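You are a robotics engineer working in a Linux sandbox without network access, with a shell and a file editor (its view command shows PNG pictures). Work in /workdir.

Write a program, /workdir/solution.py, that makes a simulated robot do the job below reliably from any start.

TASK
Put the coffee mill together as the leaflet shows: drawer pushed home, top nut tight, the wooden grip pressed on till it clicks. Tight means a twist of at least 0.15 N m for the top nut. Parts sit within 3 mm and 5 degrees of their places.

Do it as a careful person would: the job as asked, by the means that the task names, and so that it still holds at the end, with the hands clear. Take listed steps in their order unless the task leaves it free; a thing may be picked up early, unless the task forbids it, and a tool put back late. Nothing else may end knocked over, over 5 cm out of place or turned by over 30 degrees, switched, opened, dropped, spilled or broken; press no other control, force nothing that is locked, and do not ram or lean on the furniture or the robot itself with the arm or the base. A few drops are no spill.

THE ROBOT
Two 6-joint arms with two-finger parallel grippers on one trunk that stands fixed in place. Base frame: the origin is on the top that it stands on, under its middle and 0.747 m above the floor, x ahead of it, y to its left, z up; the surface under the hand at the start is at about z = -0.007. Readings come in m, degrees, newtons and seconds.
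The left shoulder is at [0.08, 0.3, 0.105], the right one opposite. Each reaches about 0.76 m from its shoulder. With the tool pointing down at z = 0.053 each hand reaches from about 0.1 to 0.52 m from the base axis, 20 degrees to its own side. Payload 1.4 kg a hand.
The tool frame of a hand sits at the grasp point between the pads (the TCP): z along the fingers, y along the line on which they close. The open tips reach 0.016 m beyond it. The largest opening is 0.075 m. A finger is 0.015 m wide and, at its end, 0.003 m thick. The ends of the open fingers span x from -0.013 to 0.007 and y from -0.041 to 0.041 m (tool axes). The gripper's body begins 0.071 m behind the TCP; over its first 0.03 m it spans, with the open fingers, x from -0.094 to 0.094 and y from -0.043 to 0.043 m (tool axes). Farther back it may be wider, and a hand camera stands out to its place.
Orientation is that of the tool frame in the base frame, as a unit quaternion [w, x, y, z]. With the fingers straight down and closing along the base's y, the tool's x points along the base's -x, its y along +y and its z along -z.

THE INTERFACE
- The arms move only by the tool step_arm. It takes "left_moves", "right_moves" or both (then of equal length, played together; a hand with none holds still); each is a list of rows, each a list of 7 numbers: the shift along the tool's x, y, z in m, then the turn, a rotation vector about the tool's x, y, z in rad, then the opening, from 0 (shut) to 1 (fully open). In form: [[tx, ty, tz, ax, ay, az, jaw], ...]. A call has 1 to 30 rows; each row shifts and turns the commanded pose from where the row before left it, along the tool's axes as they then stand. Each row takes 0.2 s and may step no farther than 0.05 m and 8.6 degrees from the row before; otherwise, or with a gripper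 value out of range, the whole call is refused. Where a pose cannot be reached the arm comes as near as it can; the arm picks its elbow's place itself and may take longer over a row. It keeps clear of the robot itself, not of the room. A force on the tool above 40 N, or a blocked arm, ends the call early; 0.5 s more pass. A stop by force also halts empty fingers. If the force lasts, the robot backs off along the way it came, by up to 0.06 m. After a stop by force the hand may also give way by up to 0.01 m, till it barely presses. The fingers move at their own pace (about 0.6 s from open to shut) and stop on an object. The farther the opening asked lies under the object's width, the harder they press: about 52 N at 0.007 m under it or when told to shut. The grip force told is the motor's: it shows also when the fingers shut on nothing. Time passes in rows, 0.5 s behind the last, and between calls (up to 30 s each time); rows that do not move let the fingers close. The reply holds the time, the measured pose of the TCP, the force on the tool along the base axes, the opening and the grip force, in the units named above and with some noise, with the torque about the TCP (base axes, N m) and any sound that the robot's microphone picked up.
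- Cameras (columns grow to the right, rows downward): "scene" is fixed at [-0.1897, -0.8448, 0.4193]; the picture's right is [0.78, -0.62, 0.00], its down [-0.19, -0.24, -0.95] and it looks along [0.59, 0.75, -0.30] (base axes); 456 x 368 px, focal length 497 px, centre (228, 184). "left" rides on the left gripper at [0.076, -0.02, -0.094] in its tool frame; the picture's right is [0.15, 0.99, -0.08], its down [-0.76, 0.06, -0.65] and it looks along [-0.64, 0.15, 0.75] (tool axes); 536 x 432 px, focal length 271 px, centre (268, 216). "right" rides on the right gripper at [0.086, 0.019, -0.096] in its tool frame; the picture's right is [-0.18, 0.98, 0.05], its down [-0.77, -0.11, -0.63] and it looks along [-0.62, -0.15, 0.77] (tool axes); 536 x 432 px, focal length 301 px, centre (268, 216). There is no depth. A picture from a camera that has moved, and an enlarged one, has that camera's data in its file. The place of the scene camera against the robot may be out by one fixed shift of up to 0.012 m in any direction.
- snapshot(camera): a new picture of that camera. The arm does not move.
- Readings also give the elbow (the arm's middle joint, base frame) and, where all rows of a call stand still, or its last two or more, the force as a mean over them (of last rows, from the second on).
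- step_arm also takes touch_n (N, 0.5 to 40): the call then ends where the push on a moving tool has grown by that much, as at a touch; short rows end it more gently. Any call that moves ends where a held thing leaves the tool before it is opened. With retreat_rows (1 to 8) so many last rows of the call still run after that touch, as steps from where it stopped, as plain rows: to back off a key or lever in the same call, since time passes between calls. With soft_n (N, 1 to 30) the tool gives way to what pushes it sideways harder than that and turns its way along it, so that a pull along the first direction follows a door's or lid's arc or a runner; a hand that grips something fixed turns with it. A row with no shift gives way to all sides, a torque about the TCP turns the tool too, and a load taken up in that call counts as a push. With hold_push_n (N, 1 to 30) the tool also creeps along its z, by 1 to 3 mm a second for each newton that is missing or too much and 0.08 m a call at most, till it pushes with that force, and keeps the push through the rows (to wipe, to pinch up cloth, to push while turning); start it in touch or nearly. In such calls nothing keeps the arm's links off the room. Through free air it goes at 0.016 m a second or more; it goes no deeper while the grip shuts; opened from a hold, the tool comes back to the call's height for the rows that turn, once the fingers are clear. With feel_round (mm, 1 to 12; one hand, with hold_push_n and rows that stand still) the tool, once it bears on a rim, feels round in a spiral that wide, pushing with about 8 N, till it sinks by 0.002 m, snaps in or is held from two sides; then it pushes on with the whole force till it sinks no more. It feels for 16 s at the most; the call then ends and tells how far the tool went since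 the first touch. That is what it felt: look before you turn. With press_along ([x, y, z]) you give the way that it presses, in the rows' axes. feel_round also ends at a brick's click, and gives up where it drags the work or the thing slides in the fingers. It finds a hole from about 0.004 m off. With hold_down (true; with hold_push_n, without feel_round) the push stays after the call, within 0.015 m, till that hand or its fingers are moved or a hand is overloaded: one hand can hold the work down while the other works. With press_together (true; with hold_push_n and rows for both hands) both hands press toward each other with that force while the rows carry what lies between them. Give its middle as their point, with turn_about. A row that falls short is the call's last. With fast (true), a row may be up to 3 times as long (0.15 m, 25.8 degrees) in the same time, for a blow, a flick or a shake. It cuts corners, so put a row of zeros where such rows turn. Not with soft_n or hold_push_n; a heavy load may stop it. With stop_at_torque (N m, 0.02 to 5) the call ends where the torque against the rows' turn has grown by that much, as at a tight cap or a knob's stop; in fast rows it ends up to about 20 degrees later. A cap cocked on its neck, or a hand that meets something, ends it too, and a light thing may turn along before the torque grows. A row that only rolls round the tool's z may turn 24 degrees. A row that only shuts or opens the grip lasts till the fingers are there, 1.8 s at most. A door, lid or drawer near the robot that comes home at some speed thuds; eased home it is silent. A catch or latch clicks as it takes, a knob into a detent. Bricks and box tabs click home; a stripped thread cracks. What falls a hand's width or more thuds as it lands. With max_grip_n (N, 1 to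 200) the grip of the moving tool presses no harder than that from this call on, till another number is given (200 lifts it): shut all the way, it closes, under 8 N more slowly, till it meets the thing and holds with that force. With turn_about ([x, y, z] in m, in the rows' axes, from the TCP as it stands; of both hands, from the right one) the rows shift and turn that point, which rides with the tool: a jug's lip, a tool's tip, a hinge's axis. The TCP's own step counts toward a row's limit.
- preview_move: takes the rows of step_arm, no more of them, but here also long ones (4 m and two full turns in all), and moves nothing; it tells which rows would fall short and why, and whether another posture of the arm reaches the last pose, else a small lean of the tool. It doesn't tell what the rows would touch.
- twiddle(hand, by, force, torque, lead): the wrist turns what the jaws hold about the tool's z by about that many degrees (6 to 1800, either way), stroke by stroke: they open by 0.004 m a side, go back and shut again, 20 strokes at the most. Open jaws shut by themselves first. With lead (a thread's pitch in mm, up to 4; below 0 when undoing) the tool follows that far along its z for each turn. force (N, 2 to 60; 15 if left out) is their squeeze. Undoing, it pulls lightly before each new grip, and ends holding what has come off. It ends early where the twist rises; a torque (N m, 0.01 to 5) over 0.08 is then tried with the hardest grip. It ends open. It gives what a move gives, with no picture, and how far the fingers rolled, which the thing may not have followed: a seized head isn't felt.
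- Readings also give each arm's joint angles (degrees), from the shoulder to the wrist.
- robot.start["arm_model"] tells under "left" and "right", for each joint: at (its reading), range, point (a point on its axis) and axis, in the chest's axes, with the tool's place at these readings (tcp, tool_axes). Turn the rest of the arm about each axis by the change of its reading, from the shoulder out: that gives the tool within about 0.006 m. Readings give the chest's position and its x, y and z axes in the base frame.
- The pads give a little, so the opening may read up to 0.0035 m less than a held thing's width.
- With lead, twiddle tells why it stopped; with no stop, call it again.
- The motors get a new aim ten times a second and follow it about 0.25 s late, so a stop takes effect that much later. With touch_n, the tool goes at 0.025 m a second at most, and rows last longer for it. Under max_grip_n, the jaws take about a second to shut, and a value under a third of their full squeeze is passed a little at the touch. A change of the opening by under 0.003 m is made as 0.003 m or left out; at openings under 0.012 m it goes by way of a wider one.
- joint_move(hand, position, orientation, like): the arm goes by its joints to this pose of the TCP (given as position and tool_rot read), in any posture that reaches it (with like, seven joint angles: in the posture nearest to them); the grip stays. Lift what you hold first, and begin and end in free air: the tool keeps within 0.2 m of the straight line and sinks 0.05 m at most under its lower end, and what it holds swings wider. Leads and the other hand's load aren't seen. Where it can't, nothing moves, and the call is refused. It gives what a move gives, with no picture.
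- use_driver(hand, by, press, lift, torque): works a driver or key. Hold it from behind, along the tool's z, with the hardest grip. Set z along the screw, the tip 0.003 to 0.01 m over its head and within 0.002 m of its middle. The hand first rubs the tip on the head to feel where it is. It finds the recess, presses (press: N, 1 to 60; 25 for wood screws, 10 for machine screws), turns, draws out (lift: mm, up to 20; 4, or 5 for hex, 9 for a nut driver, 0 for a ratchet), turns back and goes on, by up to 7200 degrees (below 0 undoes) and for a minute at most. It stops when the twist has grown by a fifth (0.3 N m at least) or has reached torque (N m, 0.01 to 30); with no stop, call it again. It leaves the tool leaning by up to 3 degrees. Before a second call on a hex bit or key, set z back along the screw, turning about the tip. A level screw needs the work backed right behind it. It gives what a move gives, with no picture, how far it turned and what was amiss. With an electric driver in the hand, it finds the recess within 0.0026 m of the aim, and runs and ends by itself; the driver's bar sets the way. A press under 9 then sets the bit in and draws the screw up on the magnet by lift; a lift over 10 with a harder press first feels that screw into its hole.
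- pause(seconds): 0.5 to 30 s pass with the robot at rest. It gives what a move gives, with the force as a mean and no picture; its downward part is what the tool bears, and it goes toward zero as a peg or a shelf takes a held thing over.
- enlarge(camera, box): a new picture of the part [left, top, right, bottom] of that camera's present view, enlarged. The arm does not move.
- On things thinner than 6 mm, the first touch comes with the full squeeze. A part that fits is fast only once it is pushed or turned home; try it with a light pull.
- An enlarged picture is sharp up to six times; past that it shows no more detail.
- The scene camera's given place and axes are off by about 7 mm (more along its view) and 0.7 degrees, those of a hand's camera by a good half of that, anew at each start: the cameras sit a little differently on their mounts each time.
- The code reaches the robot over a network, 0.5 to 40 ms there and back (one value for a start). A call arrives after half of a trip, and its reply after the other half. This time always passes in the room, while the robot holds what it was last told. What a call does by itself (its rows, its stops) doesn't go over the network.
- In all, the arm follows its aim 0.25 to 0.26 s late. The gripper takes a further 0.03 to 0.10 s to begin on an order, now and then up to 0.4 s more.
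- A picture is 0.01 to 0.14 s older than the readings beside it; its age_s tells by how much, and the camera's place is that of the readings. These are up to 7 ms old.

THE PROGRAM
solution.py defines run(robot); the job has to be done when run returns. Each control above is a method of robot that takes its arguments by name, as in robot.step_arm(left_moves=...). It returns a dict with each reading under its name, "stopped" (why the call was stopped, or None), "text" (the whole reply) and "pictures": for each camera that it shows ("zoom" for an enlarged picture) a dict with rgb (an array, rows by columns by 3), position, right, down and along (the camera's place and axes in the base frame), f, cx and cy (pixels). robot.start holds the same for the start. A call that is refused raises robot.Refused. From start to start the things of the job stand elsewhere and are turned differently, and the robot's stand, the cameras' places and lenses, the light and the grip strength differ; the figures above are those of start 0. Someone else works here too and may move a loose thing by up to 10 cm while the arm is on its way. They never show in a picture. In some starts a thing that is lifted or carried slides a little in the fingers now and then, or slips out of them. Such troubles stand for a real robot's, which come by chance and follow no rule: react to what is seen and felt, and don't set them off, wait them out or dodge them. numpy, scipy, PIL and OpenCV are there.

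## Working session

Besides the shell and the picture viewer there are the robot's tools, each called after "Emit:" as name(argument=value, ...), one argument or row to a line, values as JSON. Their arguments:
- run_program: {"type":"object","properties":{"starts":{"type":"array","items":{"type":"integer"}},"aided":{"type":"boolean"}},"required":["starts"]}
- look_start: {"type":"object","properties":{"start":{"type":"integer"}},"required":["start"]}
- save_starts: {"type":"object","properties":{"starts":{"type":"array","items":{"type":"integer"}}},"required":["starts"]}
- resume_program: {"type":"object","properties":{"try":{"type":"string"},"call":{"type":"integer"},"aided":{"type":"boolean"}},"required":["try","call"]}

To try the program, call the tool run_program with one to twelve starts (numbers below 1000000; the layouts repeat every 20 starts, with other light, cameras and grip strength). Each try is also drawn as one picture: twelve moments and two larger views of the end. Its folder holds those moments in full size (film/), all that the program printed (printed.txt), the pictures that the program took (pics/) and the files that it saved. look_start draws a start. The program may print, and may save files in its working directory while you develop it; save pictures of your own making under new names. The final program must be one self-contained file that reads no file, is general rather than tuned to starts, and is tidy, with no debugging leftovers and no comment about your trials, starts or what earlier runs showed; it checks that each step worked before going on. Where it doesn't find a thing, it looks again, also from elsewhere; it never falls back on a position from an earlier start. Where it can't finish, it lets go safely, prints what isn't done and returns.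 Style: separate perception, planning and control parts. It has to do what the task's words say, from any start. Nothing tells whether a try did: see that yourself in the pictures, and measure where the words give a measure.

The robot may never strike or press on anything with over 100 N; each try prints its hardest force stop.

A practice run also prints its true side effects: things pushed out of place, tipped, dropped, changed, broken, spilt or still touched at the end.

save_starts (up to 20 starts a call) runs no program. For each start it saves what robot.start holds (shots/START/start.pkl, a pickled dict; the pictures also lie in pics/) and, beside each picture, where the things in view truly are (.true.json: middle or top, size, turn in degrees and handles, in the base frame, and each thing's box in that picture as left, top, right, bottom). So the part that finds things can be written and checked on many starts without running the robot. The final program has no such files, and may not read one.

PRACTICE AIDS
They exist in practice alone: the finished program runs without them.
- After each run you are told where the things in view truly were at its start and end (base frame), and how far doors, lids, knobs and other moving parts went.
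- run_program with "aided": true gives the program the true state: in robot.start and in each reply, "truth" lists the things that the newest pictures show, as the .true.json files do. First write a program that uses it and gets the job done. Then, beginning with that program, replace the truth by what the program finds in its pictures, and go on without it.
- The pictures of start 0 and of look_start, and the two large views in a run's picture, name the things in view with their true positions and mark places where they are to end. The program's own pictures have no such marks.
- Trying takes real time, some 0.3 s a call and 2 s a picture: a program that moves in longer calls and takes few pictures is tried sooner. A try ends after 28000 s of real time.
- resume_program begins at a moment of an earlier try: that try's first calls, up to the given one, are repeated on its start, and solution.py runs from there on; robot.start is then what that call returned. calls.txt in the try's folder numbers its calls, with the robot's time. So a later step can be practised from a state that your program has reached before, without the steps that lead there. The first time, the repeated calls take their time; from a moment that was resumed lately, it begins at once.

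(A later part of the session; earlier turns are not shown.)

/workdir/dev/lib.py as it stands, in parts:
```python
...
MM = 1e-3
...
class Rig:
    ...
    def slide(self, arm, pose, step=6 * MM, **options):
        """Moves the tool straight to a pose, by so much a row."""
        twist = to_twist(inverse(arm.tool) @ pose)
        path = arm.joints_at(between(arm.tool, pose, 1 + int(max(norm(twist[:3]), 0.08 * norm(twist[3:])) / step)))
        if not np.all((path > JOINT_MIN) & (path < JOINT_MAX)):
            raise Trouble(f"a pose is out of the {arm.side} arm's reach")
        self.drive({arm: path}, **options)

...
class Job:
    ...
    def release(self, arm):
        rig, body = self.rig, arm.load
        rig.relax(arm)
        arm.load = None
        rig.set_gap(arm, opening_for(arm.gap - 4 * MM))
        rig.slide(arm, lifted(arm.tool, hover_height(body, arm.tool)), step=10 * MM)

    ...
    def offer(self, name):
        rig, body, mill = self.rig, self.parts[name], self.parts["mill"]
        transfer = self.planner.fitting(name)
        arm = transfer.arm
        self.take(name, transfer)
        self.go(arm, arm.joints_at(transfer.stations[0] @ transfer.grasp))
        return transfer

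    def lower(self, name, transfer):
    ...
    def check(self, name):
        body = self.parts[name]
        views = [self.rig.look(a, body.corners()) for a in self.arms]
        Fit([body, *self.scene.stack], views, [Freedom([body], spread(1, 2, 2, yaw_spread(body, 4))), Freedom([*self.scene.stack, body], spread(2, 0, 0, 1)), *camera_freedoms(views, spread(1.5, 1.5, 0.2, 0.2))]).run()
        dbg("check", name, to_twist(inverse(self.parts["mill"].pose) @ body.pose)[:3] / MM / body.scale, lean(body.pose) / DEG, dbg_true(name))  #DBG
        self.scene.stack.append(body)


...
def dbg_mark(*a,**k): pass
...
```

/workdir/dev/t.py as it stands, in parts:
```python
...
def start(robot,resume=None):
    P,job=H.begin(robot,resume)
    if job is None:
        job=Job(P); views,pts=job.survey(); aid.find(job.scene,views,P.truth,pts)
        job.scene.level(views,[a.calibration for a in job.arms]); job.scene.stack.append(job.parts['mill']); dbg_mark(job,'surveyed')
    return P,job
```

```bash
cd /workdir && cat src/30_calibration.py src/32_fit.py src/40_scene.py src/42_tracking.py
```

```text
# ---------------------------------------------------------------------------
# Perception: pictures and self-calibration
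# ---------------------------------------------------------------------------

SAG = np.array([0, 0.04, 0.04, 0.33, 1.1, 1.5]) * DEG  # per N m of gravity torque
BACKLASH = np.array([0.17, 0.03, 0.03, 0.04, 0.06, 0.06]) * DEG
JOINT_NOISE = np.array([0.08, 0.04, 0.04, 0.05, 0.06, 0.06]) * DEG
ERROR_SPREAD = np.tile(np.r_[np.array([0.7, 0.5, 0.5, 2, 2, 2]) * DEG,  # joint offsets
                             [4 * MM] * 3, [0.4 * DEG] * 3,  # camera mount
                             [4 * MM] * 3, np.array([0.4, 0.4, 0.01]) * DEG], 2)  # arm base
ERRORS = len(ERROR_SPREAD)


@dataclass
class Calibration:
    """What turns an arm's motor readings into the true poses of its tool and camera."""
    side: str
    told_base: np.ndarray
    told_mount: np.ndarray
    errors: np.ndarray = field(default_factory=lambda: np.zeros(ERRORS // 2))

    @property
    def mount(self):
        return self.told_mount @ from_twist(self.errors[6:12])

    @property
    def base(self):
        return self.told_base @ from_twist(self.errors[12:])

    def joints(self, read, play):
        return read + self.errors[:6] + SAG * gravity_torques(read) - BACKLASH * play


class View:
    """One hand camera picture, with the arm's state when it was taken."""

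    def __init__(self, picture, calibration, read, play, gap):
        self.rgb = np.ascontiguousarray(picture["rgb"])
        self.f = picture["f"]
        self.centre = np.array([picture["cx"], picture["cy"]]) - 0.5
        self.size = np.array(self.rgb.shape[1::-1])
        self.side, self.calibration = calibration.side, calibration
        self.read, self.play, self.gap = read.copy(), play.copy(), gap
        self.cache = {}
        self.locate()

    def locate(self, joint_error=0.0):
        self.q = self.calibration.joints(self.read, self.play) + joint_error
        self.tool = self.calibration.base @ tool_pose(self.q)
        self.pose = self.tool @ self.calibration.mount

    def project(self, points):
        """Pixels and depths of base-frame points."""
        local = apply(inverse(self.pose), points)
        return local[..., :2] / np.maximum(local[..., 2:], 1e-3) * self.f + self.centre, local[..., 2]

    def contains(self, pixels, margin=0):
        return np.all((pixels >= margin) & (pixels <= self.size - 1 - margin), -1)

    def open_area(self, margin=8 * MM):
        """Mask of the pixels that the camera's own gripper doesn't cover."""
        mask = np.full(self.rgb.shape[:2], 255, np.uint8)
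        for body in gripper_bodies(self.tool, self.gap)[:3]:
            pixels, _ = self.project(apply(body.pose, np.vstack([s.corners for s in body.shape.solids])))
            hull = cv2.convexHull(np.clip(pixels, -2e4, 2e4).astype(np.int32))
            cv2.fillConvexPoly(mask, hull, 0)
            cv2.polylines(mask, [hull], True, 0, max(1, int(2 * margin / 0.12 * self.f)))
        return mask


def find_features(view):
    """Viewing rays (camera axes, z = 1) and descriptors of a picture's SIFT points."""
    grey = cv2.cvtColor(view.rgb, cv2.COLOR_RGB2GRAY)
    sift = cv2.SIFT_create(900, contrastThreshold=0.02, enable_precise_upscale=True)
    points, descriptors = sift.detectAndCompute(grey, view.open_area())
    if len(points) < 5:
        return np.zeros((0, 3)), np.zeros((0, 128), np.float32)
    rays = (np.array([p.pt for p in points]) - view.centre) / view.f
    return np.c_[rays, np.ones(len(rays))], np.sqrt(descriptors / descriptors.sum(1, keepdims=True))


def match_features(descriptors):
    """Index pairs of distinctive mutual matches, counted through all pictures."""
    first = np.cumsum([0] + [len(d) for d in descriptors])
    pairs = [np.zeros((0, 2), int)]
    for i, j in itertools.combinations(range(len(descriptors)), 2):
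        if len(descriptors[i]) and len(descriptors[j]):
            distance = 1 - descriptors[i] @ descriptors[j].T
            rows, best = np.arange(len(distance)), distance.argmin(1)
            mutual, nearest = distance.argmin(0)[best] == rows, distance[rows, best]
            distance[rows, best] = 1
            good = mutual & (nearest < 0.62 * distance.min(1))
            if good.sum() >= 8:
                pairs.append(np.c_[rows[good] + first[i], best[good] + first[j]])
    return np.vstack(pairs)


def camera_jacobians(views):
    """Each camera's shift and turn (base axes) per calibration error of the two arms."""
    out = np.zeros((len(views), 6, 2, ERRORS // 2))
    for row, view in zip(out, views):
        reach = apply(inverse(view.calibration.base), view.pose[:3, 3])
        by_base = np.eye(6)
        by_base[:3, 3:] = np.cross(np.eye(3), reach).T
        row[:, list(SIDES).index(view.side)] = np.c_[jacobian(view.q, reach), np.kron(np.eye(2), view.pose[:3, :3]),
                                                     by_base]
    return out.reshape(-1, 6, ERRORS)


def set_errors(views, errors, joint_errors):
    for view, joint_error in zip(views, joint_errors):
        view.calibration.errors = errors.reshape(2, -1)[list(SIDES).index(view.side)].copy()
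        view.locate(joint_error)
    return np.array([view.pose for view in views])


def align_rays(views, errors, owner, rays, pairs, tolerances):
    """Adjusts the errors till matched rays meet; also returns the matches that do."""
    prior = 1 / ERROR_SPREAD ** 2
    i, j = owner[pairs.T]
    for tolerance in tolerances:
        poses = set_errors(views, errors, np.zeros((len(views), 6)))
        world = unit(np.einsum("nij,nj->ni", poses[owner, :3, :3], rays))
        a, b = world[pairs.T]
        base = poses[j, :3, 3] - poses[i, :3, 3]
        normal = np.cross(a, b)
        size = np.hypot(norm(np.cross(base, a), axis=1), norm(np.cross(base, b), axis=1)) + 0.02
        miss = (base * normal).sum(1) / size
        depth = np.stack([(np.cross(base, r) * normal).sum(1) for r in (a, b)]) / ((normal ** 2).sum(1) + 1e-9)
        ahead = (depth.min(0) > 0.08) | ((a * b).sum(1) > 0.99)
        moves = camera_jacobians(views)
        slope = (np.einsum("ni,nij->nj", np.c_[-normal, np.cross(a, np.cross(b, base))], moves[i])
                 + np.einsum("ni,nij->nj", np.c_[normal, np.cross(b, np.cross(base, a))], moves[j])) / size[:, None]
        weight = 0.1 * ahead / (tolerance * (1 + (miss / tolerance) ** 2)) ** 2
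        errors = errors - np.linalg.solve(slope.T * weight @ slope + np.diag(prior),
                                          slope.T @ (weight * miss) + prior * errors)
    return errors, pairs[ahead & (np.abs(miss) < 1.5 * tolerance)]


def triangulate(poses, owner, rays, pairs):
    """Joins matches into points; returns them, the features that see them and each one's point."""
    graph = sparse.coo_matrix((np.ones(len(pairs)), tuple(pairs.T)), (len(rays), len(rays)))
    track = connected_components(graph, directed=False)[1]
    world = unit(np.einsum("nij,nj->ni", poses[owner, :3, :3], rays))
    points, features, index = [], [], []
    for label in np.flatnonzero(np.bincount(track) >= 3):
        seen = np.flatnonzero(track == label)
        while len(set(owner[seen])) >= 3:
            origins = poses[owner[seen], :3, 3]
            across = np.eye(3) - world[seen, :, None] * world[seen, None, :]
            if np.linalg.eigvalsh(across.mean(0))[0] < 0.002:
                break
            point = np.linalg.solve(across.sum(0), np.einsum("nij,nj->i", across, origins))
            miss = norm(unit(point - origins) - world[seen], axis=1)
            if miss.max() < 0.02:
                features += list(seen)
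                index += [len(points)] * len(seen)
                points.append(point)
                break
            seen = np.delete(seen, miss.argmax())
    return np.array(points).reshape(-1, 3), np.array(features, int), np.array(index, int)


def adjust_bundle(views, errors, points, owner, rays, index):
    """Refines errors, each picture's joints and the points together; returns the sound points."""
    count, rows = len(views), np.arange(2 * len(rays)).reshape(-1, 2, 1)
    state = np.r_[errors, np.zeros(6 * count)]
    prior = 1 / np.r_[ERROR_SPREAD, np.tile(JOINT_NOISE, count)] ** 2
    focal = np.array([min(view.f, 600) for view in views])[owner]

    def blocks(values, columns, width):
        where = [a.ravel() for a in np.broadcast_arrays(rows, columns[:, None, :])]
        return sparse.csr_matrix((values.ravel(), where), (rows.size, width))

    for tolerance in (3, 2, 1.4, 1, 0.7, 0.5, 0.5, 0.5):
        poses = set_errors(views, state[:ERRORS], state[ERRORS:].reshape(-1, 6))[owner]
        reach = points[index] - poses[:, :3, 3]
        local = np.einsum("nji,nj->ni", poses[:, :3, :3], reach)
        seen = local[:, :2] / local[:, 2:]
        pixels_off = norm(seen - rays[:, :2], axis=1) * focal
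        weight = focal / tolerance / np.hypot(1, pixels_off / tolerance)
        by_point = np.swapaxes(poses[:, :3, :2] - poses[:, :3, 2:3] * seen[:, None, :], 1, 2)
        by_point *= (weight / local[:, 2])[:, None, None]
        by_errors = np.concatenate([-by_point, np.cross(by_point, reach[:, None])], 2) @ camera_jacobians(views)[owner]
        by_joints = by_errors.reshape(len(rays), 2, 2, -1)[..., :6].sum(2)
        columns = np.c_[np.tile(np.arange(ERRORS), (len(rays), 1)), ERRORS + 6 * owner[:, None] + np.arange(6)]
        a = blocks(np.concatenate([by_errors, by_joints], 2), columns, len(state))
        b = blocks(by_point, 3 * index[:, None] + np.arange(3), points.size)
        miss = ((seen - rays[:, :2]) * weight[:, None]).ravel()
        firmness = np.tile(np.eye(3), (len(points), 1, 1))
        np.add.at(firmness, index, np.swapaxes(by_point, 1, 2) @ by_point)
        spread = np.linalg.inv(firmness)
        loose = sparse.bsr_matrix((spread, np.arange(len(points)), np.arange(len(points) + 1)))
        link = (b.T @ a).toarray()
        step = -np.linalg.solve((a.T @ a).toarray() + np.diag(prior) - link.T @ (loose @ link),
                                a.T @ miss + prior * state - link.T @ (loose @ (b.T @ miss)))
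        points = points - (loose @ (b.T @ miss + link @ step)).reshape(-1, 3)
        state = state + step
    set_errors(views, state[:ERRORS], state[ERRORS:].reshape(-1, 6))
    dbg("bundle", len(points), "px", np.median(pixels_off), "noise", state[ERRORS:].reshape(-1, 6).std(0) / DEG)  #DBG
    sound = np.bincount(index, pixels_off < 1.2, len(points)) >= 3
    return points[sound & (np.trace(spread, axis1=1, axis2=2) < (5 * MM) ** 2)]


def calibrate(views):
    """Finds both arms' joint offsets and camera mounts from overlapping pictures.

    Returns the points of the room that were triangulated on the way.
    """
    for view in views:
        if "features" not in view.cache:
            view.cache["features"] = find_features(view)
    rays, descriptors = zip(*(view.cache["features"] for view in views))
    owner = np.repeat(np.arange(len(views)), [len(r) for r in rays])
    rays = np.vstack(rays)
    errors, pairs = align_rays(views, np.zeros(ERRORS), owner, rays, match_features(descriptors),
                               np.geomspace(0.06, 0.004, 20))
    points, features, index = triangulate(np.array([view.pose for view in views]), owner, rays, pairs)
    if len(points) < 30:
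        raise Trouble("too little texture in view to calibrate the arms")
    return adjust_bundle(views, errors, points, owner[features], rays[features], index)
# ---------------------------------------------------------------------------
# Perception: fitting shape models to the edges in pictures
# ---------------------------------------------------------------------------

def spread(across, up, tip, yaw):
    """Standard deviations of a pose, from mm and degrees."""
    return np.array([across * MM, across * MM, up * MM, tip * DEG, tip * DEG, yaw * DEG])


CAMERA_SPREAD = spread(0.8, 0.8, 0.12, 0.12)


def sample(image, pixels):
    """The image's values at (rows, columns, 2) pixel positions; zero outside it."""
    return cv2.remap(image, pixels.astype(np.float32), None, cv2.INTER_LINEAR)


def gradients(view):
    """The picture's gradient tensor (xx, xy, yy) over brightness and colour, in units of its grain."""
    if "gradients" not in view.cache:
        red, green, blue = np.log(view.rgb.astype(np.float32) + 25).transpose(2, 0, 1)
        tensor = 0
        for channel, blur, floor in (((red + green + blue) / 3, 0.8, 0.0045), (red - blue, 1.1, 0.003),
                                     (green - (red + blue) / 2, 1.1, 0.002)):
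            smooth = cv2.GaussianBlur(channel, (0, 0), blur)
            dx, dy = (cv2.Scharr(smooth, cv2.CV_32F, k, 1 - k, scale=1 / 32) for k in (1, 0))
            grain = max(1.3 * float(np.percentile(np.hypot(dx, dy)[::3, ::3], 30)), floor)
            tensor = tensor + np.dstack([dx * dx, dx * dy, dy * dy]) / grain ** 2
        view.cache["gradients"] = tensor
    return view.cache["gradients"]


def edge_strength(view, pixels, normals):
    """How clearly the picture changes across, and not along, an edge."""
    xx, xy, yy = sample(gradients(view), pixels).transpose(2, 0, 1)
    nx, ny = normals.T[:, :, None].astype(np.float32)
    across = np.maximum(xx * nx * nx + 2 * xy * nx * ny + yy * ny * ny, 0)
    return np.maximum(np.sqrt(across) - 1.5 * np.sqrt(np.maximum(xx + yy - across, 0)) - 1, 0)


@dataclass
class Outline:
    """The visible edge samples of one body in one picture."""
    rows: np.ndarray
    points: np.ndarray
    pixels: np.ndarray
    normals: np.ndarray
    slopes: np.ndarray  # pixels along the normal per metre that the point moves
    weights: np.ndarray


def outline(body, view, blockers=(), limit=400):
    edges = body.shape.edges
    sight = apply(inverse(body.pose), view.pose[:3, 3]) / body.scale - edges[:, :3]
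    first, second = (np.einsum("ij,ij->i", edges[:, k:k + 3], sight) > 0 for k in (6, 9))
    rows = np.flatnonzero((first != second) | (first & second & (edges[:, 12] > 0)))
    edges, rim = edges[rows], (first != second)[rows]
    outward = unit(edges[:, 6:9] + edges[:, 9:12])
    sideways = unit(np.cross(edges[:, 3:6], sight[rows]))
    outward[rim] = (sideways * np.sign((sideways * outward).sum(1, keepdims=True)))[rim]
    points = apply(body.pose, (edges[:, :3] + edges[:, 13:] * outward) * body.scale)
    pixels, depth = view.project(points)
    keep = np.flatnonzero(view.contains(pixels, 3) & (depth > 0.02))
    keep = keep[::1 + len(keep) // (2 * limit)]
    for blocker in (body, *(b for b in blockers if b is not body)):
        probes = points[keep] + 0.3 * MM * outward[keep] @ body.pose[:3, :3].T
        keep = keep[~blocker.hides(probes, view.pose[:3, 3])]
    points, pixels = points[keep], pixels[keep]
    ahead, _ = view.project(points + 1e-4 * edges[keep, 3:6] @ body.pose[:3, :3].T)
    normals = unit(ahead - pixels)[:, ::-1] * [1, -1]
    local = np.c_[normals * view.f, -((pixels - view.centre) * normals).sum(1)] / depth[keep, None]
    weights = np.where(rim, 1.0, np.where(edges[:, 13] > 0, 0.15, 0.7))[keep]
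    return Outline(rows[keep], points, pixels, normals, local @ view.pose[:3, :3].T, weights)


@dataclass(eq=False)
class Freedom:
    """Bodies or views that may move together, about a pivot, within a spread (base axes)."""
    members: list
    spread: np.ndarray
    pivot: np.ndarray = None

    def __post_init__(self):
        self.pivot = np.array(self.members[0].pose[:3, 3] if self.pivot is None else self.pivot)

    def move(self, twist):
        motion = shift(self.pivot) @ from_twist(twist) @ shift(-self.pivot)
        self.pivot = self.pivot + twist[:3]
        for member in self.members:
            member.pose = motion @ member.pose


def camera_freedoms(views, size=CAMERA_SPREAD):
    """One freedom for each standpoint from which the views were taken."""
    groups = {}
    for view in views:
        groups.setdefault((view.side, view.read.tobytes()), []).append(view)
    return [Freedom(group, size) for group in groups.values()]


class Fit:
    """Moves bodies and cameras within their freedoms till the models' edges lie on the pictures'."""

    def __init__(self, bodies, views, freedoms, blockers=(), scale_spread=0.0):
        self.bodies, self.views, self.freedoms, self.blockers = bodies, views, freedoms, list(blockers)
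        self.spread = np.concatenate([f.spread for f in freedoms] + [[scale_spread]])
        self.state = np.zeros(len(self.spread))  # in units of the spread
        self.variance = np.eye(len(self.spread))
        self.random = np.random.default_rng(0)

    def run(self, search=True):
        if search:
            self.measure(None)
            self.move(self.search())
        for tolerances in ((4, 3, 2, 2), (1.5, 1, 1, 1)):
            self.measure(3 * tolerances[0])
            self.move(self.settle(tolerances))
        dbg_fit(self)  #DBG
        return self

    def measure(self, reach):
        """Reads the edge strength along each sample's normal, and how each freedom moves the sample."""
        self.outlines, slopes = [], []
        for view in self.views:
            hand = gripper_bodies(view.pose @ inverse(view.calibration.mount), view.gap)[:3]
            for body in self.bodies:
                line = outline(body, view, self.bodies + self.blockers + [b for b in hand if b.shape is not body.shape])
                columns = [np.c_[line.slopes, np.cross(line.points - f.pivot, line.slopes)]
                           * ((body in f.members) - (view in f.members)) for f in self.freedoms]
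                growth = (line.slopes * (line.points - body.pose[:3, 3])).sum(1, keepdims=True)
                if len(line.points):
                    self.outlines.append((body, view, line))
                    slopes.append(np.hstack(columns + [growth]) * self.spread)
        if not slopes:
            raise Trouble("the thing looked for isn't in view")
        self.slopes = np.vstack(slopes)
        self.weights = np.concatenate([line.weights for _, _, line in self.outlines])
        per_metre = np.concatenate([norm(line.slopes, axis=1) for _, _, line in self.outlines])
        self.blur = np.hypot(0.6, 0.17 * MM * per_metre)  # pixels by which a right match may be off
        wanted = 2.7 * np.percentile(norm(self.slopes, axis=1), 90) if reach is None else reach * self.blur.max()
        self.reach = int(np.clip(wanted, 4, 110))
        steps = np.arange(-self.reach, self.reach + 1)[:, None]
        self.strength = np.vstack([edge_strength(view, line.pixels[:, None] + steps * line.normals[:, None],
                                                 line.normals) for _, view, line in self.outlines])

    def search(self):
        """A particle search over all freedoms, from coarse to fine."""
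        pick = np.sort(self.random.permutation(len(self.slopes))[:450])
        slopes, strength = self.slopes[pick].astype(np.float32), self.strength[pick]
        merit = strength / (strength + 3) * self.weights[pick, None].astype(np.float32)
        blur = self.blur[pick]
        values, axes = np.linalg.eigh((slopes / blur[:, None]).T @ (slopes / blur[:, None]) / len(pick))
        particles = self.random.normal(size=(900, len(self.state))) * self.random.uniform(0.2, 1.3, (900, 1))
        start = (np.arange(len(pick)) * merit.shape[1]).astype(np.int32)
        for width in np.geomspace(max(0.45 * np.sqrt(values.sum()), 1.5), 1.2, 9):
            field_ = np.zeros_like(merit)
            sizes = np.round(width * blur).astype(int)
            for size in np.unique(sizes):
                wide = ndimage.maximum_filter1d(merit[sizes == size], size + 1, axis=1)
                field_[sizes == size] = ndimage.uniform_filter1d(wide, 2 * size + 1, axis=1)
            field_[:, [0, -1]] = field_.mean(1, keepdims=True)
            at = np.clip(particles.astype(np.float32) @ slopes.T + (self.reach + 0.5), 0, 2 * self.reach)
            score = 160 * field_.ravel()[at.astype(np.int32) + start].mean(1) - 0.5 * (particles ** 2).sum(1)
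            best = particles[np.argsort(-score)[:40]]
            jitter = np.minimum(0.35, 0.45 * width / np.sqrt(np.maximum(values, 1e-9)))
            noise = self.random.normal(size=(560, len(jitter))) * self.random.uniform(0.2, 1, (560, 1)) * jitter
            particles = np.vstack([best, best[(40 * self.random.random(560) ** 2).astype(int)] + noise @ axes.T])
            particles -= particles @ axes[:, values < 1e-3] @ axes[:, values < 1e-3].T
        return best[0]

    def settle(self, tolerances):
        """Robust least squares on the nearest clear edge of each sample."""
        left, here, right = self.strength[:, :-2], self.strength[:, 1:-1], self.strength[:, 2:]
        merit = np.where((here > left) & (here >= right), here / (here + 3), 0)
        offsets = np.arange(1 - self.reach, self.reach) + np.clip(
            0.5 * (right - left) / np.maximum(2 * here - left - right, 1e-6), -0.5, 0.5)
        rows, step = np.arange(len(merit)), np.zeros(len(self.state))
        for tolerance in tolerances:
            miss = (offsets - (self.slopes @ step)[:, None]) / (tolerance * self.blur[:, None])
            likely = merit / (1 + 0.5 * miss ** 2) ** 2
            best = likely.argmax(1)
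            weight = 0.5 * self.weights * likely[rows, best] / (tolerance * self.blur) ** 2
            self.variance = np.linalg.inv(self.slopes.T * weight @ self.slopes + np.eye(len(step)))
            step = self.variance @ (self.slopes.T @ (weight * offsets[rows, best]) - self.state)
        self.misses = offsets[rows, best] - self.slopes @ step
        self.hits = np.minimum(2 * merit[rows, best], 1) * (np.abs(self.misses) < 1.6 * self.blur)
        return step

    def move(self, step):
        self.state += step
        change = step * self.spread
        for k, freedom in enumerate(self.freedoms):
            freedom.move(change[6 * k:6 * k + 6])
        for body in self.bodies:
            body.scale *= 1 + change[-1]

    def support(self, body=None, views=None):
        """The share of a body's visible edges that the pictures confirm."""
        chosen = np.concatenate([np.full(len(line.points), body in (None, b) and (views is None or v in views))
                                 for b, v, line in self.outlines])
        return (self.hits * self.weights)[chosen].sum() / (self.weights[chosen].sum() + 4)
# ---------------------------------------------------------------------------
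# Perception: the scene
# ---------------------------------------------------------------------------

def settled(body):
    """The body's pose, raised or lowered till it rests on the table."""
    edges = body.shape.edges
    return lifted(body.pose, -(apply(body.pose, edges[:, :3] * body.scale)[:, 2] - edges[:, 13] * body.scale).min())


class Scene:
    """Where the parts are, in a frame whose z = 0 is the table."""

    def __init__(self):
        self.parts = {}
        self.room = None
        self.stack = []  # the mill and the parts that are on it

    def level(self, views, calibrations):
        """Fits the table's plane and the parts' common scale, and makes that plane z = 0."""
        bodies = [body for name, body in self.parts.items() if name != "shaft"]
        height = np.median([(body.pose - settled(body))[2, 3] for body in bodies])
        table = Body(None, shift([0.3, 0, height]))
        for body in bodies:
            body.pose = lifted(settled(body), height)
        freedoms = [Freedom([table, *bodies], spread(0, 2, 0.6, 0))] + [Freedom([b], spread(1.5, 0, 0, 1.5)) for b in bodies]
        for _ in range(2):
            Fit(bodies, views, freedoms, scale_spread=0.015).run(search=False)
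        change = shift([0.3, 0, 0]) @ inverse(table.pose)
        for thing in (*self.parts.values(), *views):
            thing.pose = change @ thing.pose
        for calibration in calibrations:
            calibration.told_base = change @ calibration.told_base
        self.parts["shaft"].scale = bodies[0].scale
        dbg("level", to_twist(table.pose)[2:] / [MM, DEG, DEG, DEG], "scale %.4f" % bodies[0].scale)  #DBG
        return change
# ---------------------------------------------------------------------------
# Perception: close looks
# ---------------------------------------------------------------------------

def yaw_spread(body, degrees):
    return 0 if any(body.shape is SHAPES[name] for name in ROUND) else degrees


def refit_loose(scene, body, views):
    """Refines the pose of a part on the table; returns how well the pictures confirm it."""
    bodies = [body, scene.parts["holder"]] if body is scene.parts["shaft"] else [body]
    freedoms = [Freedom(bodies, spread(2.5, 0.6, 0.3, yaw_spread(body, 3)), body.corners().mean(0))]
    if len(bodies) > 1:
        freedoms.append(Freedom([body], spread(0.5, 0.5, 1, 8)))
    return Fit(bodies, views, freedoms, scene.parts.values()).run().support(body)


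def refit_held(scene, arm, views, targets=(), slack=1.0):
    """Refines how a part sits in the hand, and where the things that it goes onto are from that hand."""
    held = arm.load
    freedoms = [Freedom([held], slack * spread(1.2, 1.2, 2, yaw_spread(held, 2)), apply(arm.tool, PAD))]
    if targets:
        freedoms.append(Freedom(scene.stack, spread(1.5, 1, 0.3, 0.7), held.pose[:3, 3]))
    if scene.parts["shaft"] in targets:
        freedoms.append(Freedom([scene.parts["shaft"]], spread(0.3, 0.3, 1, 3)))
    freedoms += camera_freedoms([view for view in views if view.side != arm.side], spread(1.2, 1.2, 0.2, 0.2))
    fit = Fit([held, *targets], views, freedoms, scene.stack + gripper_bodies(arm.tool, arm.gap)).run()
    arm.hold = inverse(arm.tool) @ held.pose
    return fit
```

```bash
cd /workdir && cat dev/harness.py dev/t.py dev/aid.py dev/draw.py dev/logs.py build.py lg; ls runs/021_start6 runs/021_start6/film | head -80
```

```text
"""dev only: logging, overlays, checkpoints"""
import sys,os,pickle,time,traceback,copy,glob
import lib,draw,aid
from lib import *
np.set_printoptions(precision=1,suppress=True,linewidth=200)
class Proxy:
    def __init__(s,robot,n=0): s.r=robot; s.n=n; s.start=robot.start; s.Refused=robot.Refused; s.truth={}; s.t=0; s.last=robot.start; s.note(robot.start)
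    def note(s,r):
        s.t=r.get('t',s.t)
        for t in r.get('truth',[]): s.truth[t['name'] if t['name'] not in('tube cap','leaflet') else (t['name'],*np.round(t['centre'],2))]=t
    def __getattr__(s,name):
        if name.startswith('__'): raise AttributeError(name)
        def f(**k):
            s.n+=1
            r=getattr(s.r,name)(**k); s.note(r); s.last=r
            odd=[l for l in r['text'].split('\n') if l.strip() and not l.startswith(('t:','left_','right_','chest','truth','left joints allow','right joints allow'))]
            if name not in('snapshot','enlarge') and odd and odd!=['Done.']: dbg('TEXT',' | '.join(odd)[:400],level=2)
            return r
        return f
P=None; LOG=None; NFIT=[0]; KEEP=os.environ.get('KEEP',1)
def fmt(x): return '%.2f'%x if isinstance(x,(float,np.floating)) else str(x)
def dbg(*a,level=1):
    line='%d %.0fs '%(P.n,P.t)+' '.join(map(fmt,a))
    LOG.write(line+'\n'); LOG.flush()
    if level<1: print(line)
def dbg_state(rig,paths):
    for arm,p in paths.items():
        r=rig.reply; T=arm.tool
        dbg('  ',arm.side[0],'at',T[:3,3]/MM,'miss',(T[:3,3]-arm.pose_at(p[-1])[:3,3])/MM,'dq',(arm.q-p[-1])/DEG,'F',np.array(r[arm.side+'_ft_force']),'gap %.1f'%(arm.gap/MM),level=3)
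def name_of(b): return next((n for n,s in SHAPES.items() if s is b.shape),'x')
def dbg_fit(fit):
    NFIT[0]+=1; tag='f%04d_%d_%s'%(P.n,NFIT[0],'_'.join(name_of(b) for b in fit.bodies[:2]))
    dbg('fit',tag,' '.join('%s %.2f'%(name_of(b),fit.support(b)) for b in fit.bodies),'|',*[(fit.state*fit.spread)[6*k:6*k+6]/[MM,MM,MM,DEG,DEG,DEG] for k in range(min(4,len(fit.freedoms)))],level=2)
    if len(fit.views)<=5:
        cv2.imwrite(tag+'.jpg',draw.pack([draw.overlay(fit,v) for v in fit.views],1700)[...,::-1],[cv2.IMWRITE_JPEG_QUALITY,90])
class Pk(pickle.Pickler):
    def persistent_id(s,o):
        if isinstance(o,Proxy): return 'robot'
        if isinstance(o,Shape): return next((n for n,x in SHAPES.items() if x is o),None)
class Un(pickle.Unpickler):
    def persistent_load(s,i): return P if i=='robot' else SHAPES[i]
def _vs(self): return {**self.__dict__,'cache':{}}
lib.View.__getstate__=_vs
def dbg_mark(job,name):
    dbg('MARK',name,level=1)
    Pk(open('ck_%04d.pkl'%P.n,'wb')).dump((job,P.truth,{k:v for k,v in P.start.items()}))
def rel(name,ref='mill'):
    """true pose of a part against the mill, from the truth (mm, deg)"""
    if not P.truth: return ''
    t,m=P.truth[aid.NAMES[name]],P.truth[aid.NAMES[ref]]; M=aid.truth_body(ref,m,m['size'][2]/.103)
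    return 'TRUE %s c=%s yaw %.0f tilt %.0f z %s'%(name,apply(inverse(M.pose),t['centre'])/MM,wrap(t['yaw']-m['yaw'],360),t.get('tilt',0),(np.array(t['foot_top_z'])-m['foot_top_z'][0])/MM)
def begin(robot,resume=None):
    global P,LOG
    P=Proxy(robot,resume[1] if resume else 0); LOG=open('log.txt','w')
    lib.dbg,lib.dbg_fit,lib.dbg_state,lib.dbg_mark,lib.dbg_true=dbg,dbg_fit,dbg_state,dbg_mark,rel
    if not hasattr(lib,'_patched'): draw.patch(lib); lib._patched=1
    if resume:
        job,P.truth,P.start=Un(open(glob.glob('/workdir/runs/%03d*/ck_%04d.pkl'%resume if isinstance(resume[0],int) else '/workdir/runs/%s/ck_%04d.pkl'%resume)[0],'rb')).load()
        return P,job
    return P,None
import harness as H, aid
from lib import *
from harness import dbg,dbg_mark,rel
def start(robot,resume=None):
    P,job=H.begin(robot,resume)
    if job is None:
        job=Job(P); views,pts=job.survey(); aid.find(job.scene,views,P.truth,pts)
        job.scene.level(views,[a.calibration for a in job.arms]); job.scene.stack.append(job.parts['mill']); dbg_mark(job,'surveyed')
    return P,job
"""dev only: initial guesses from the truth"""
import lib,time
from lib import *
NAMES={'mill':'mill body','drawer':'mill drawer','holder':'burr holder','shaft':'burr shaft','ring':'ring burr','hopper':'copper hopper','lid':'hopper lid','collar':'thrust collar','crank':'crank','nut':'top nut','grip':'crank grip'}
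def truth_body(n,t,s):
    sh=SHAPES[n]; T=shift(t['centre'])@turn(2,t['yaw']*DEG)
    if n=='grip': T=T@turn(1,77*DEG)
    return Body(sh,T@shift(-(sh.low+sh.high)/2*s),s)
class BoxRoom:
    def __init__(self,truth,P):
        H=np.zeros((100,180))
        X,Y=np.meshgrid(np.arange(100)*.01-.15,np.arange(180)*.01-.9,indexing='ij')
        for k,t in truth.items():
            if t['name'] in NAMES.values() or t['name']=='leaflet': continue
            c,s=np.cos(t['yaw']*DEG),np.sin(t['yaw']*DEG); dx,dy=X-t['centre'][0],Y-t['centre'][1]
            m=(abs(c*dx+s*dy)<t['size'][0]/2+.003)&(abs(c*dy-s*dx)<t['size'][1]/2+.003); H[m]=np.maximum(H[m],t['foot_top_z'][1]+.005)
        for k,t in truth.items():
            if t['name']=='leaflet':
                c,s=np.cos(t['yaw']*DEG),np.sin(t['yaw']*DEG); dx,dy=X-t['centre'][0],Y-t['centre'][1]; u=(c*dy-s*dx)/t['size'][1]+.5
                m=(abs(c*dx+s*dy)<t['size'][0]/2)&(u>0)&(u<1); H[m]=np.maximum(H[m],u[m]*t['foot_top_z'][1]+.01)
        self.D=ndimage.distance_transform_edt(np.arange(60)*.01>=H[...,None])*.01-.005
    def distance(self,p):
        return ndimage.map_coordinates(self.D,np.moveaxis((p+[.15,.9,0])/.01,-1,0),order=1,mode='nearest')
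    def bare(self,p): return np.minimum(self.distance(p+[0,0,.004]),.42-abs(p[:,1]))
def find(scene,views,truth,P):
    for n,N in NAMES.items():
        best=None
        for a in (np.arange(8)*45*DEG if n=='grip' else [0]):
            t=dict(truth[N]); t['yaw']+=a/DEG; b=truth_body(n,t,1.)
            vs=sorted([v for v in views if v.contains(v.project(b.corners().mean(0))[0],10)],key=lambda v:norm(v.pose[:3,3]-b.pose[:3,3]))[:10]
            F=Fit([b],vs,[Freedom([b],spread(6,3,0,20 if n=='grip' else 2),b.corners().mean(0))],scale_spread=.015*(n=='mill')).run()
            if best is None or F.support()>best[0]: best=F.support(),b
        scene.parts[n]=best[1]; lib.dbg('found',n,'%.2f'%best[0],best[1].pose[:3,3]/MM,level=2)
    for b in scene.parts.values(): b.scale=scene.parts['mill'].scale
    scene.room=BoxRoom(truth,P)
import cv2,numpy as np
def overlay(fit,view,k=1,gam=.7,crop=False):
    im=(255*(view.rgb/255)**gam).astype(np.uint8); im=cv2.resize(im,None,fx=k,fy=k,interpolation=cv2.INTER_CUBIC); i=0; allp=[]
    for b,v,l in fit.outlines:
        n=len(l.points)
        if v is view:
            import lib
            e=b.shape.edges
            st=getattr(fit,'last',None)
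            px=l.pixels+l.normals*((fit.slopes[i:i+n]@st)[:,None] if st is not None else 0); allp.append(px)
            for p,h in zip((px+.5)*k-.5,fit.hits[i:i+n]): cv2.circle(im,(int(p[0]*16),int(p[1]*16)),14,(0,255,0) if h>.5 else (255,0,255),-1,cv2.LINE_AA,4)
        i+=n
    if crop and allp:
        p=np.vstack(allp)*k; a=np.maximum(p.min(0)-15,0).astype(int); b=(p.max(0)+15).astype(int); im=im[a[1]:b[1],a[0]:b[0]]
    return im
def pack(ims,W=1900):
    rows=[[]]
    for i in ims:
        if rows[-1] and sum(j.shape[1] for j in rows[-1])+i.shape[1]>W: rows.append([])
        rows[-1].append(i)
    out=[]
    for r in rows:
        h=max(i.shape[0] for i in r); out.append(np.hstack([np.pad(i,((0,h-i.shape[0]),(0,0),(0,0))) for i in r]))
    W=max(a.shape[1] for a in out)
    return np.vstack([np.pad(a,((0,0),(0,W-a.shape[1]),(0,0))) for a in out])
def patch(lib):
    old=lib.Fit.move
    def move(self,step): self.last=step; old(self,step)
    lib.Fit.move=move
import sys,pickle,time; sys.path.insert(0,'/workdir/dev')
import lib
from lib import *
from kin import read_T,read_q,cam_T
np.set_printoptions(precision=2,suppress=True,linewidth=200)
def load(run):
    log=pickle.load(open(f'/workdir/runs/{run}/log.pkl','rb')); st=log[0][2]; V=[]
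    cal={h:Calibration(h,ARM_BASES[h],inverse(read_T(h,st))@cam_T(st['pictures'][h])) for h in SIDES}
    rd=lambda h,r:(joints_for(inverse(ARM_BASES[h])@read_T(h,r))+read_q(h,r))/2
    q={h:rd(h,st) for h in SIDES}; play={h:np.zeros(6) for h in SIDES}; gap={h:.075 for h in SIDES}; truth={}
    for h in SIDES: V.append(View(st['pictures'][h],cal[h],q[h],play[h],gap[h])); V[-1].tag='start'
    for n,k,r in log:
        for t in r.get('truth',[]): truth.setdefault(t['name'] if t['name'] not in('tube cap','leaflet') else (t['name'],*t['centre']),t)
        if n=='step_arm':
            for h in SIDES:
                new=rd(h,r); play[h]=np.clip(play[h]+(new-q[h])/BACKLASH*(abs(new-q[h])>.2*DEG),-1,1); q[h]=new; gap[h]=r[h+'_grip_width']
        if n in('snapshot','enlarge') and k['camera'] in SIDES:
            h=k['camera']; V.append(View(r['pictures'][h if n=='snapshot' else 'zoom'],cal[h],q[h],play[h],gap[h])); V[-1].tag=r.get('tag'); V[-1].zoom=n=='enlarge'
    return V,cal,truth,log
"""build.py -> dev/lib.py (with #DBG lines); build.py final -> solution.py without them."""
import glob,sys,re
text='\n\n'.join(open(f).read().rstrip('\n')+'\n' for f in sorted(glob.glob('/workdir/src/*.py')))
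open('/workdir/dev/lib.py','w').write(text+'\n\ndef dbg(*a,**k): pass\n\n\ndef dbg_fit(*a,**k): pass\n\n\ndef dbg_state(*a,**k): pass\ndef dbg_mark(*a,**k): pass\ndef dbg_true(*a,**k): return str()\n')
if sys.argv[1:]==['final']:
    open('/workdir/solution.py','w').write(''.join(l for l in text.splitlines(True) if '#DBG' not in l))
#!/bin/bash
# lg RUN FROMCALL [grep -v pattern]
awk -v n=${2:-0} '$1>=n' $(ls -d /workdir/runs/$1* | head -1)/log.txt | grep -Ev "^[0-9]+ [0-9]+s (learn|pulse${3:+|$3})" | sed -E 's/  */ /g; s/\[ /[/g; s/ \]/]/g; s/ [0-9]+s / /; s/([ [-])0\.([0-9])/\1.\2/g; s/-?0\.([] ])/0\1/g' | cut -c1-${W:-200}
runs/021_start6:
calls.txt
ck_0205.pkl
ck_0231.pkl
ck_0242.pkl
ck_0269.pkl
ck_0279.pkl
ck_0308.pkl
f0192_1_ring.jpg
f0203_2_ring.jpg
f0210_3_ring_mill.jpg
f0212_4_ring_mill.jpg
f0231_5_ring_mill.jpg
f0235_6_hopper.jpg
f0241_7_hopper.jpg
f0244_8_hopper_shaft.jpg
f0248_9_hopper_shaft.jpg
f0269_10_hopper_mill.jpg
f0272_11_lid.jpg
f0278_12_lid.jpg
f0281_13_lid_shaft.jpg
f0287_14_lid_shaft.jpg
f0308_15_lid_mill.jpg
film
film.png
log.txt
pics
printed.txt
solution.py

runs/021_start6/film:
00_151s.png
01_170s.png
02_180s.png
03_203s.png
04_218s.png
05_247s.png
06_261s.png
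07_292s.png
08_315s.png
09_354s.png
10_374s.png
11_406s.png
```

```bash
cd /workdir && ./lg 021 222 'trim|viewp' | head -40; cat runs/021_start6/calls.txt | sed -n 225,240p | cut -c1-150
```

```text
225 r at [262.7 8.3 127.9] miss [0 .8 1.1] dq [0 -.2 0 -.2 0 0] F [-1.7 -2.6 -1.3] gap 39.4
225 gate [.3 .8 -4.5] TRUE ring c=[0 0 108.5] yaw -179 tilt 3 z [96. 120]
226 r at [262.9 7.5 120.5] miss [1.2 .5 6.1] dq [.1 -.7 -.2 -.1 .7 .4] F [-.8 4.3 2.5] gap 39.4
226 down [1.7 1. 1.2]
227 r at [262.9 7.4 120.2] miss [0 -.1 -.3] dq [0 0 0 0 0 0] F [.2 1.6 .3] gap 39.4
228 r at [263. 7.4 120.3] miss [.1 0 .1] dq [0 0 0 0 .1 0] F [.4 0 .1] gap 53.4
229 r at [263.8 11. 149.7] miss [.7 3.5 -.6] dq [0 .1 .1 -1.1 -.1 0] F [-1.1 .6 -2.3] gap 53.4
231 fit f0231_5_ring_mill ring .80 mill .91 drawer .00 shaft .74 | [-1.1 -.9 -1.2 -.9 .9 .7] [.1 1.8 0 0 0 -.1] [.1 -1.7 -1.7 0 0 0] [-.1 .6 -.3 .1 .1 -.1]
231 check ring [-.7 0 89.7] .15 TRUE ring c=[0 0 100.5] yaw -179 tilt 0 z [89. 110]
231 MARK ring
231 take hopper left .02 [-22.3 21.8 94.1 53.9 -33.2 -70.8 -61.7 3.4 69.9 72.1 -1.1 -2.5 -61.9 -4.3 105.9 43.8 -1.3 -2.7]
233 r at [250.3 -176.4 330.3] miss [-3.5 -3.7 -8.5] dq [-.6 -.5 1.6 .7 -.1 -.1] F [.2 1.8 -5.4] gap 8.6
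234 l at [447.3 203.6 97.7] miss [1.1 0 3.5] dq [.2 -.4 -.2 -.2 .4 .5] F [-5.6 4.6 -1.] gap 20.0
235 fit f0235_6_hopper hopper .81 | [.6 .6 .3 -.1 0 0]
237 l at [446.6 203.5 67.9] miss [-.1 -.7 .2] dq [0 -.1 0 -.1 .1 .1] F [.8 -1.8 1.4] gap 20.0
239 l at [446.5 203.8 65.8] miss [-.1 .6 0] dq [.1 0 0 0 0 0] F [-1.2 1.1 .5] gap 3.6
239 gap 3.60 1.99
240 l at [448.1 203.1 91.2] miss [1.6 -.7 -4.6] dq [0 .7 .1 -.5 0 0] F [-.2 -.2 -4.1] gap 3.6
241 fit f0241_7_hopper hopper .90 | [.9 -1.1 .4 .7 .2 0]
242 l at [225.1 -10.4 266.8] miss [-3.1 -.7 -5.9] dq [-.4 .4 .6 .2 .2 -.5] F [3.7 -3.4 2.7] gap 3.6
242 MARK offer hopper
244 fit f0244_8_hopper_shaft hopper .86 shaft .04 | [0 0 0 -.2 .2 0] [-.9 -.2 0 0 .1 0] [0 0 0 -.1 -.3 0] [.3 -1.1 .5 0 .1 -.1]
245 l at [226.9 -5.9 230.3] miss [-.8 3.2 -4.6] dq [.1 .6 -.2 1.3 0 .3] F [1.8 -4.7 3.1] gap 3.6
248 fit f0248_9_hopper_shaft hopper .87 shaft .10 | [-.1 .1 0 0 .1 0] [.5 .7 .4 0 0 0] [0 0 0 -.1 .1 0] [.4 -.8 -.6 .1 .1 -.1]
261 l at [230.3 -11. 220.2] miss [-.1 -.3 -.5] dq [0 .1 0 0 0 0] F [-.8 2.2 -1.3] gap 3.6
261 gate [-.1 .2 -5.2] TRUE hopper c=[15.2 12. 185.5] yaw 134 tilt 3 z [152. 218.]
262 l at [229.3 -6.8 196.4] miss [.1 1.5 -3.6] dq [.1 .9 -.5 1.1 0 .3] F [2.4 -4.5 2.3] gap 3.6
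262 down [-.4 2.9 41.4]
263 l at [227.3 -6.2 172.8] miss [-1.8 2.1 -3.7] dq [-.1 .7 -.4 1.3 0 -.1] F [2.6 -4.3 2.1] gap 3.6
263 down [-2.7 3.6 17.7]
264 l at [228.7 -7.8 166.4] miss [-.5 .5 13.7] dq [-.1 -1.4 -1.1 .8 -.1 0] F [-.2 -1.9 8.3] gap 3.6
264 down [.5 -1.2 11.5]
265 l at [228.6 -8. 166.7] miss [-.1 -.3 .3] dq [0 0 0 0 0 0] F [-.5 -1.1 .5] gap 3.6
266 l at [228.4 -8.1 166.8] miss [-.2 -.1 .1] dq [0 0 0 0 0 0] F [-.2 -.8 -1.2] gap 17.7
267 l at [229.9 -10.7 197.8] miss [1.5 -2.6 1.] dq [0 -.3 .4 -1.2 0 0] F [-3.3 4.6 -4.1] gap 17.7
269 fit f0269_10_hopper_mill hopper .17 mill .07 drawer .00 shaft .18 ring .00 | [0 .6 -3. -1.1 1.4 0] [1.5 1.2 0 0 0 .2] [-1.2 .4 0 0 0 0] [.4 -1. .7 0 -.1 -.1]
269 check hopper [-.4 .9 98.9] 2.53 TRUE hopper c=[18.9 13.8 128.5] yaw 133 tilt 16 z [85. 170]
269 MARK hopper
269 take lid left .33 [-24. 33.9 83. 62.2 30.2 86.9 -55.9 5.3 74.8 71. -5.6 -10.8 -56. 1.1 94.3 55.7 -5.7 -10.9]
270 r at [265.4 -164.8 277.7] miss [2.8 -4.7 0] dq [-.5 -.3 -.3 -.1 1.4 -.2] F [-.1 1.9 -.4] gap 8.6
225 301.8 s step_arm
226 303.3 s step_arm
227 304.3 s step_arm
228 305.4 s step_arm
229 306.7 s step_arm
230 306.7 s enlarge
231 306.8 s enlarge
232 314.6 s step_arm
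233 316.2 s step_arm
234 321.6 s step_arm
235 321.7 s enlarge
236 322.7 s step_arm
237 324.2 s step_arm
238 325.1 s step_arm
239 326.3 s step_arm
240 327.8 s step_arm
```

View /workdir/runs/021_start6/film.png

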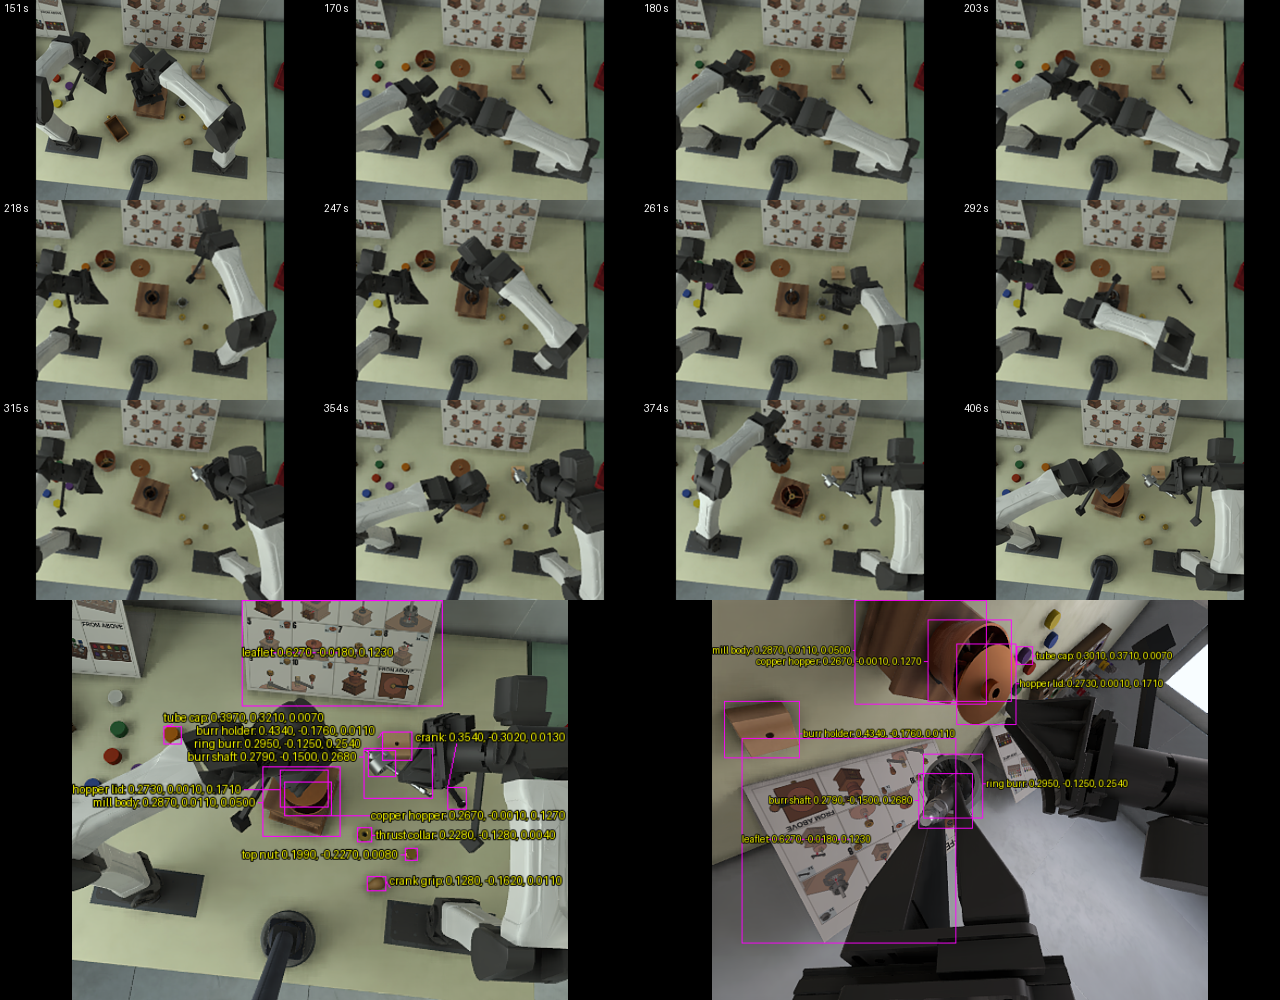

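View /workdir/runs/021_start6/f0231_5_ring_mill.jpg

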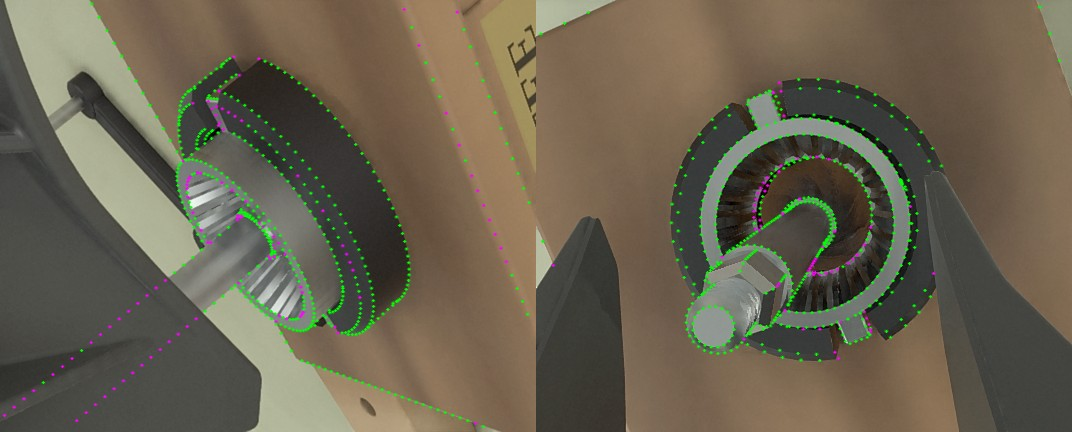

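```bash
cd /workdir && cat > solution.py <<'EOF'
import sys; sys.path.insert(0,'/workdir/dev')
from t import *
def retreat(job,tr):
    for s in tr.stations[-2::-1]: job.rig.slide(tr.arm, s@tr.grasp, step=12*MM)
def run(robot):
    P,job=start(robot,(21,231)); retreat(job,job.tr)
    for n in ('hopper','lid','collar','crank'):
        job.tr=job.offer(n); dbg_mark(job,'offer '+n); job.lower(n,job.tr); job.release(job.tr.arm); job.check(n); retreat(job,job.tr); dbg_mark(job,n)
EOF
python3 build.py
```

```text
(no output)
```

Emit:
resume_program(
  try="021_start6",
  call=231,
  aided=true,
)

```text
start 6: the program ran to its end; ended at 488 s after 146 calls; force stops 0; side effects: none; picture: runs/022_start6/film.png
truly, at the start (base frame, m): mill body middle [0.405, -0.061, 0.05], turned 104.0 degrees; mill drawer middle [0.291, 0.072, 0.016], turned 104.0 degrees; burr shaft middle [0.437, -0.176, 0.074], turned -90.0 degrees; ring burr middle [0.29, -0.121, 0.009], turned 105.0 degrees; copper hopper middle [0.425, 0.227, 0.029], turned 52.0 degrees; hopper lid middle [0.427, 0.08, 0.01], turned -22.0 degrees; thrust collar middle [0.228, -0.128, 0.004], turned -95.0 degrees; crank middle [0.354, -0.302, 0.013], turned -141.0 degrees; top nut middle [0.199, -0.227, 0.008], turned 174.0 degrees; crank grip middle [0.128, -0.162, 0.011], turned -174.0 degrees; tube cap middle [0.397, 0.321, 0.007], turned -55.0 degrees; tube cap middle [0.301, 0.371, 0.007], turned -130.0 degrees; burr holder middle [0.437, -0.176, 0.011], turned -82.0 degrees; tube cap middle [0.394, 0.44, 0.007], turned -88.0 degrees; tube cap middle [0.329, 0.438, 0.007], turned -88.0 degrees; tube cap middle [0.469, 0.464, 0.007], turned -58.0 degrees
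truly, at the end (base frame, m): mill body middle [0.272, 0.002, 0.05], turned -180.0 degrees; mill drawer middle [0.272, 0.016, 0.028], turned -180.0 degrees; burr shaft middle [0.272, 0.002, 0.128], turned -9.0 degrees; copper hopper middle [0.272, 0.002, 0.119], turned -58.0 degrees; hopper lid middle [0.272, 0.002, 0.154], turned 45.0 degrees; thrust collar middle [0.272, 0.002, 0.171], turned 169.0 degrees; crank middle [0.246, -0.031, 0.188], turned -129.0 degrees; top nut middle [0.199, -0.227, 0.008], turned 174.0 degrees; crank grip middle [0.128, -0.162, 0.011], turned -174.0 degrees; burr holder middle [0.434, -0.176, 0.011], turned -82.0 degrees; leaflet middle [0.627, -0.018, 0.123], turned -88.0 degrees; tube cap middle [0.217, 0.402, 0.007], turned -45.0 degrees; tube cap middle [0.397, 0.321, 0.007], turned -55.0 degrees; tube cap middle [0.301, 0.371, 0.007], turned -130.0 degrees
```

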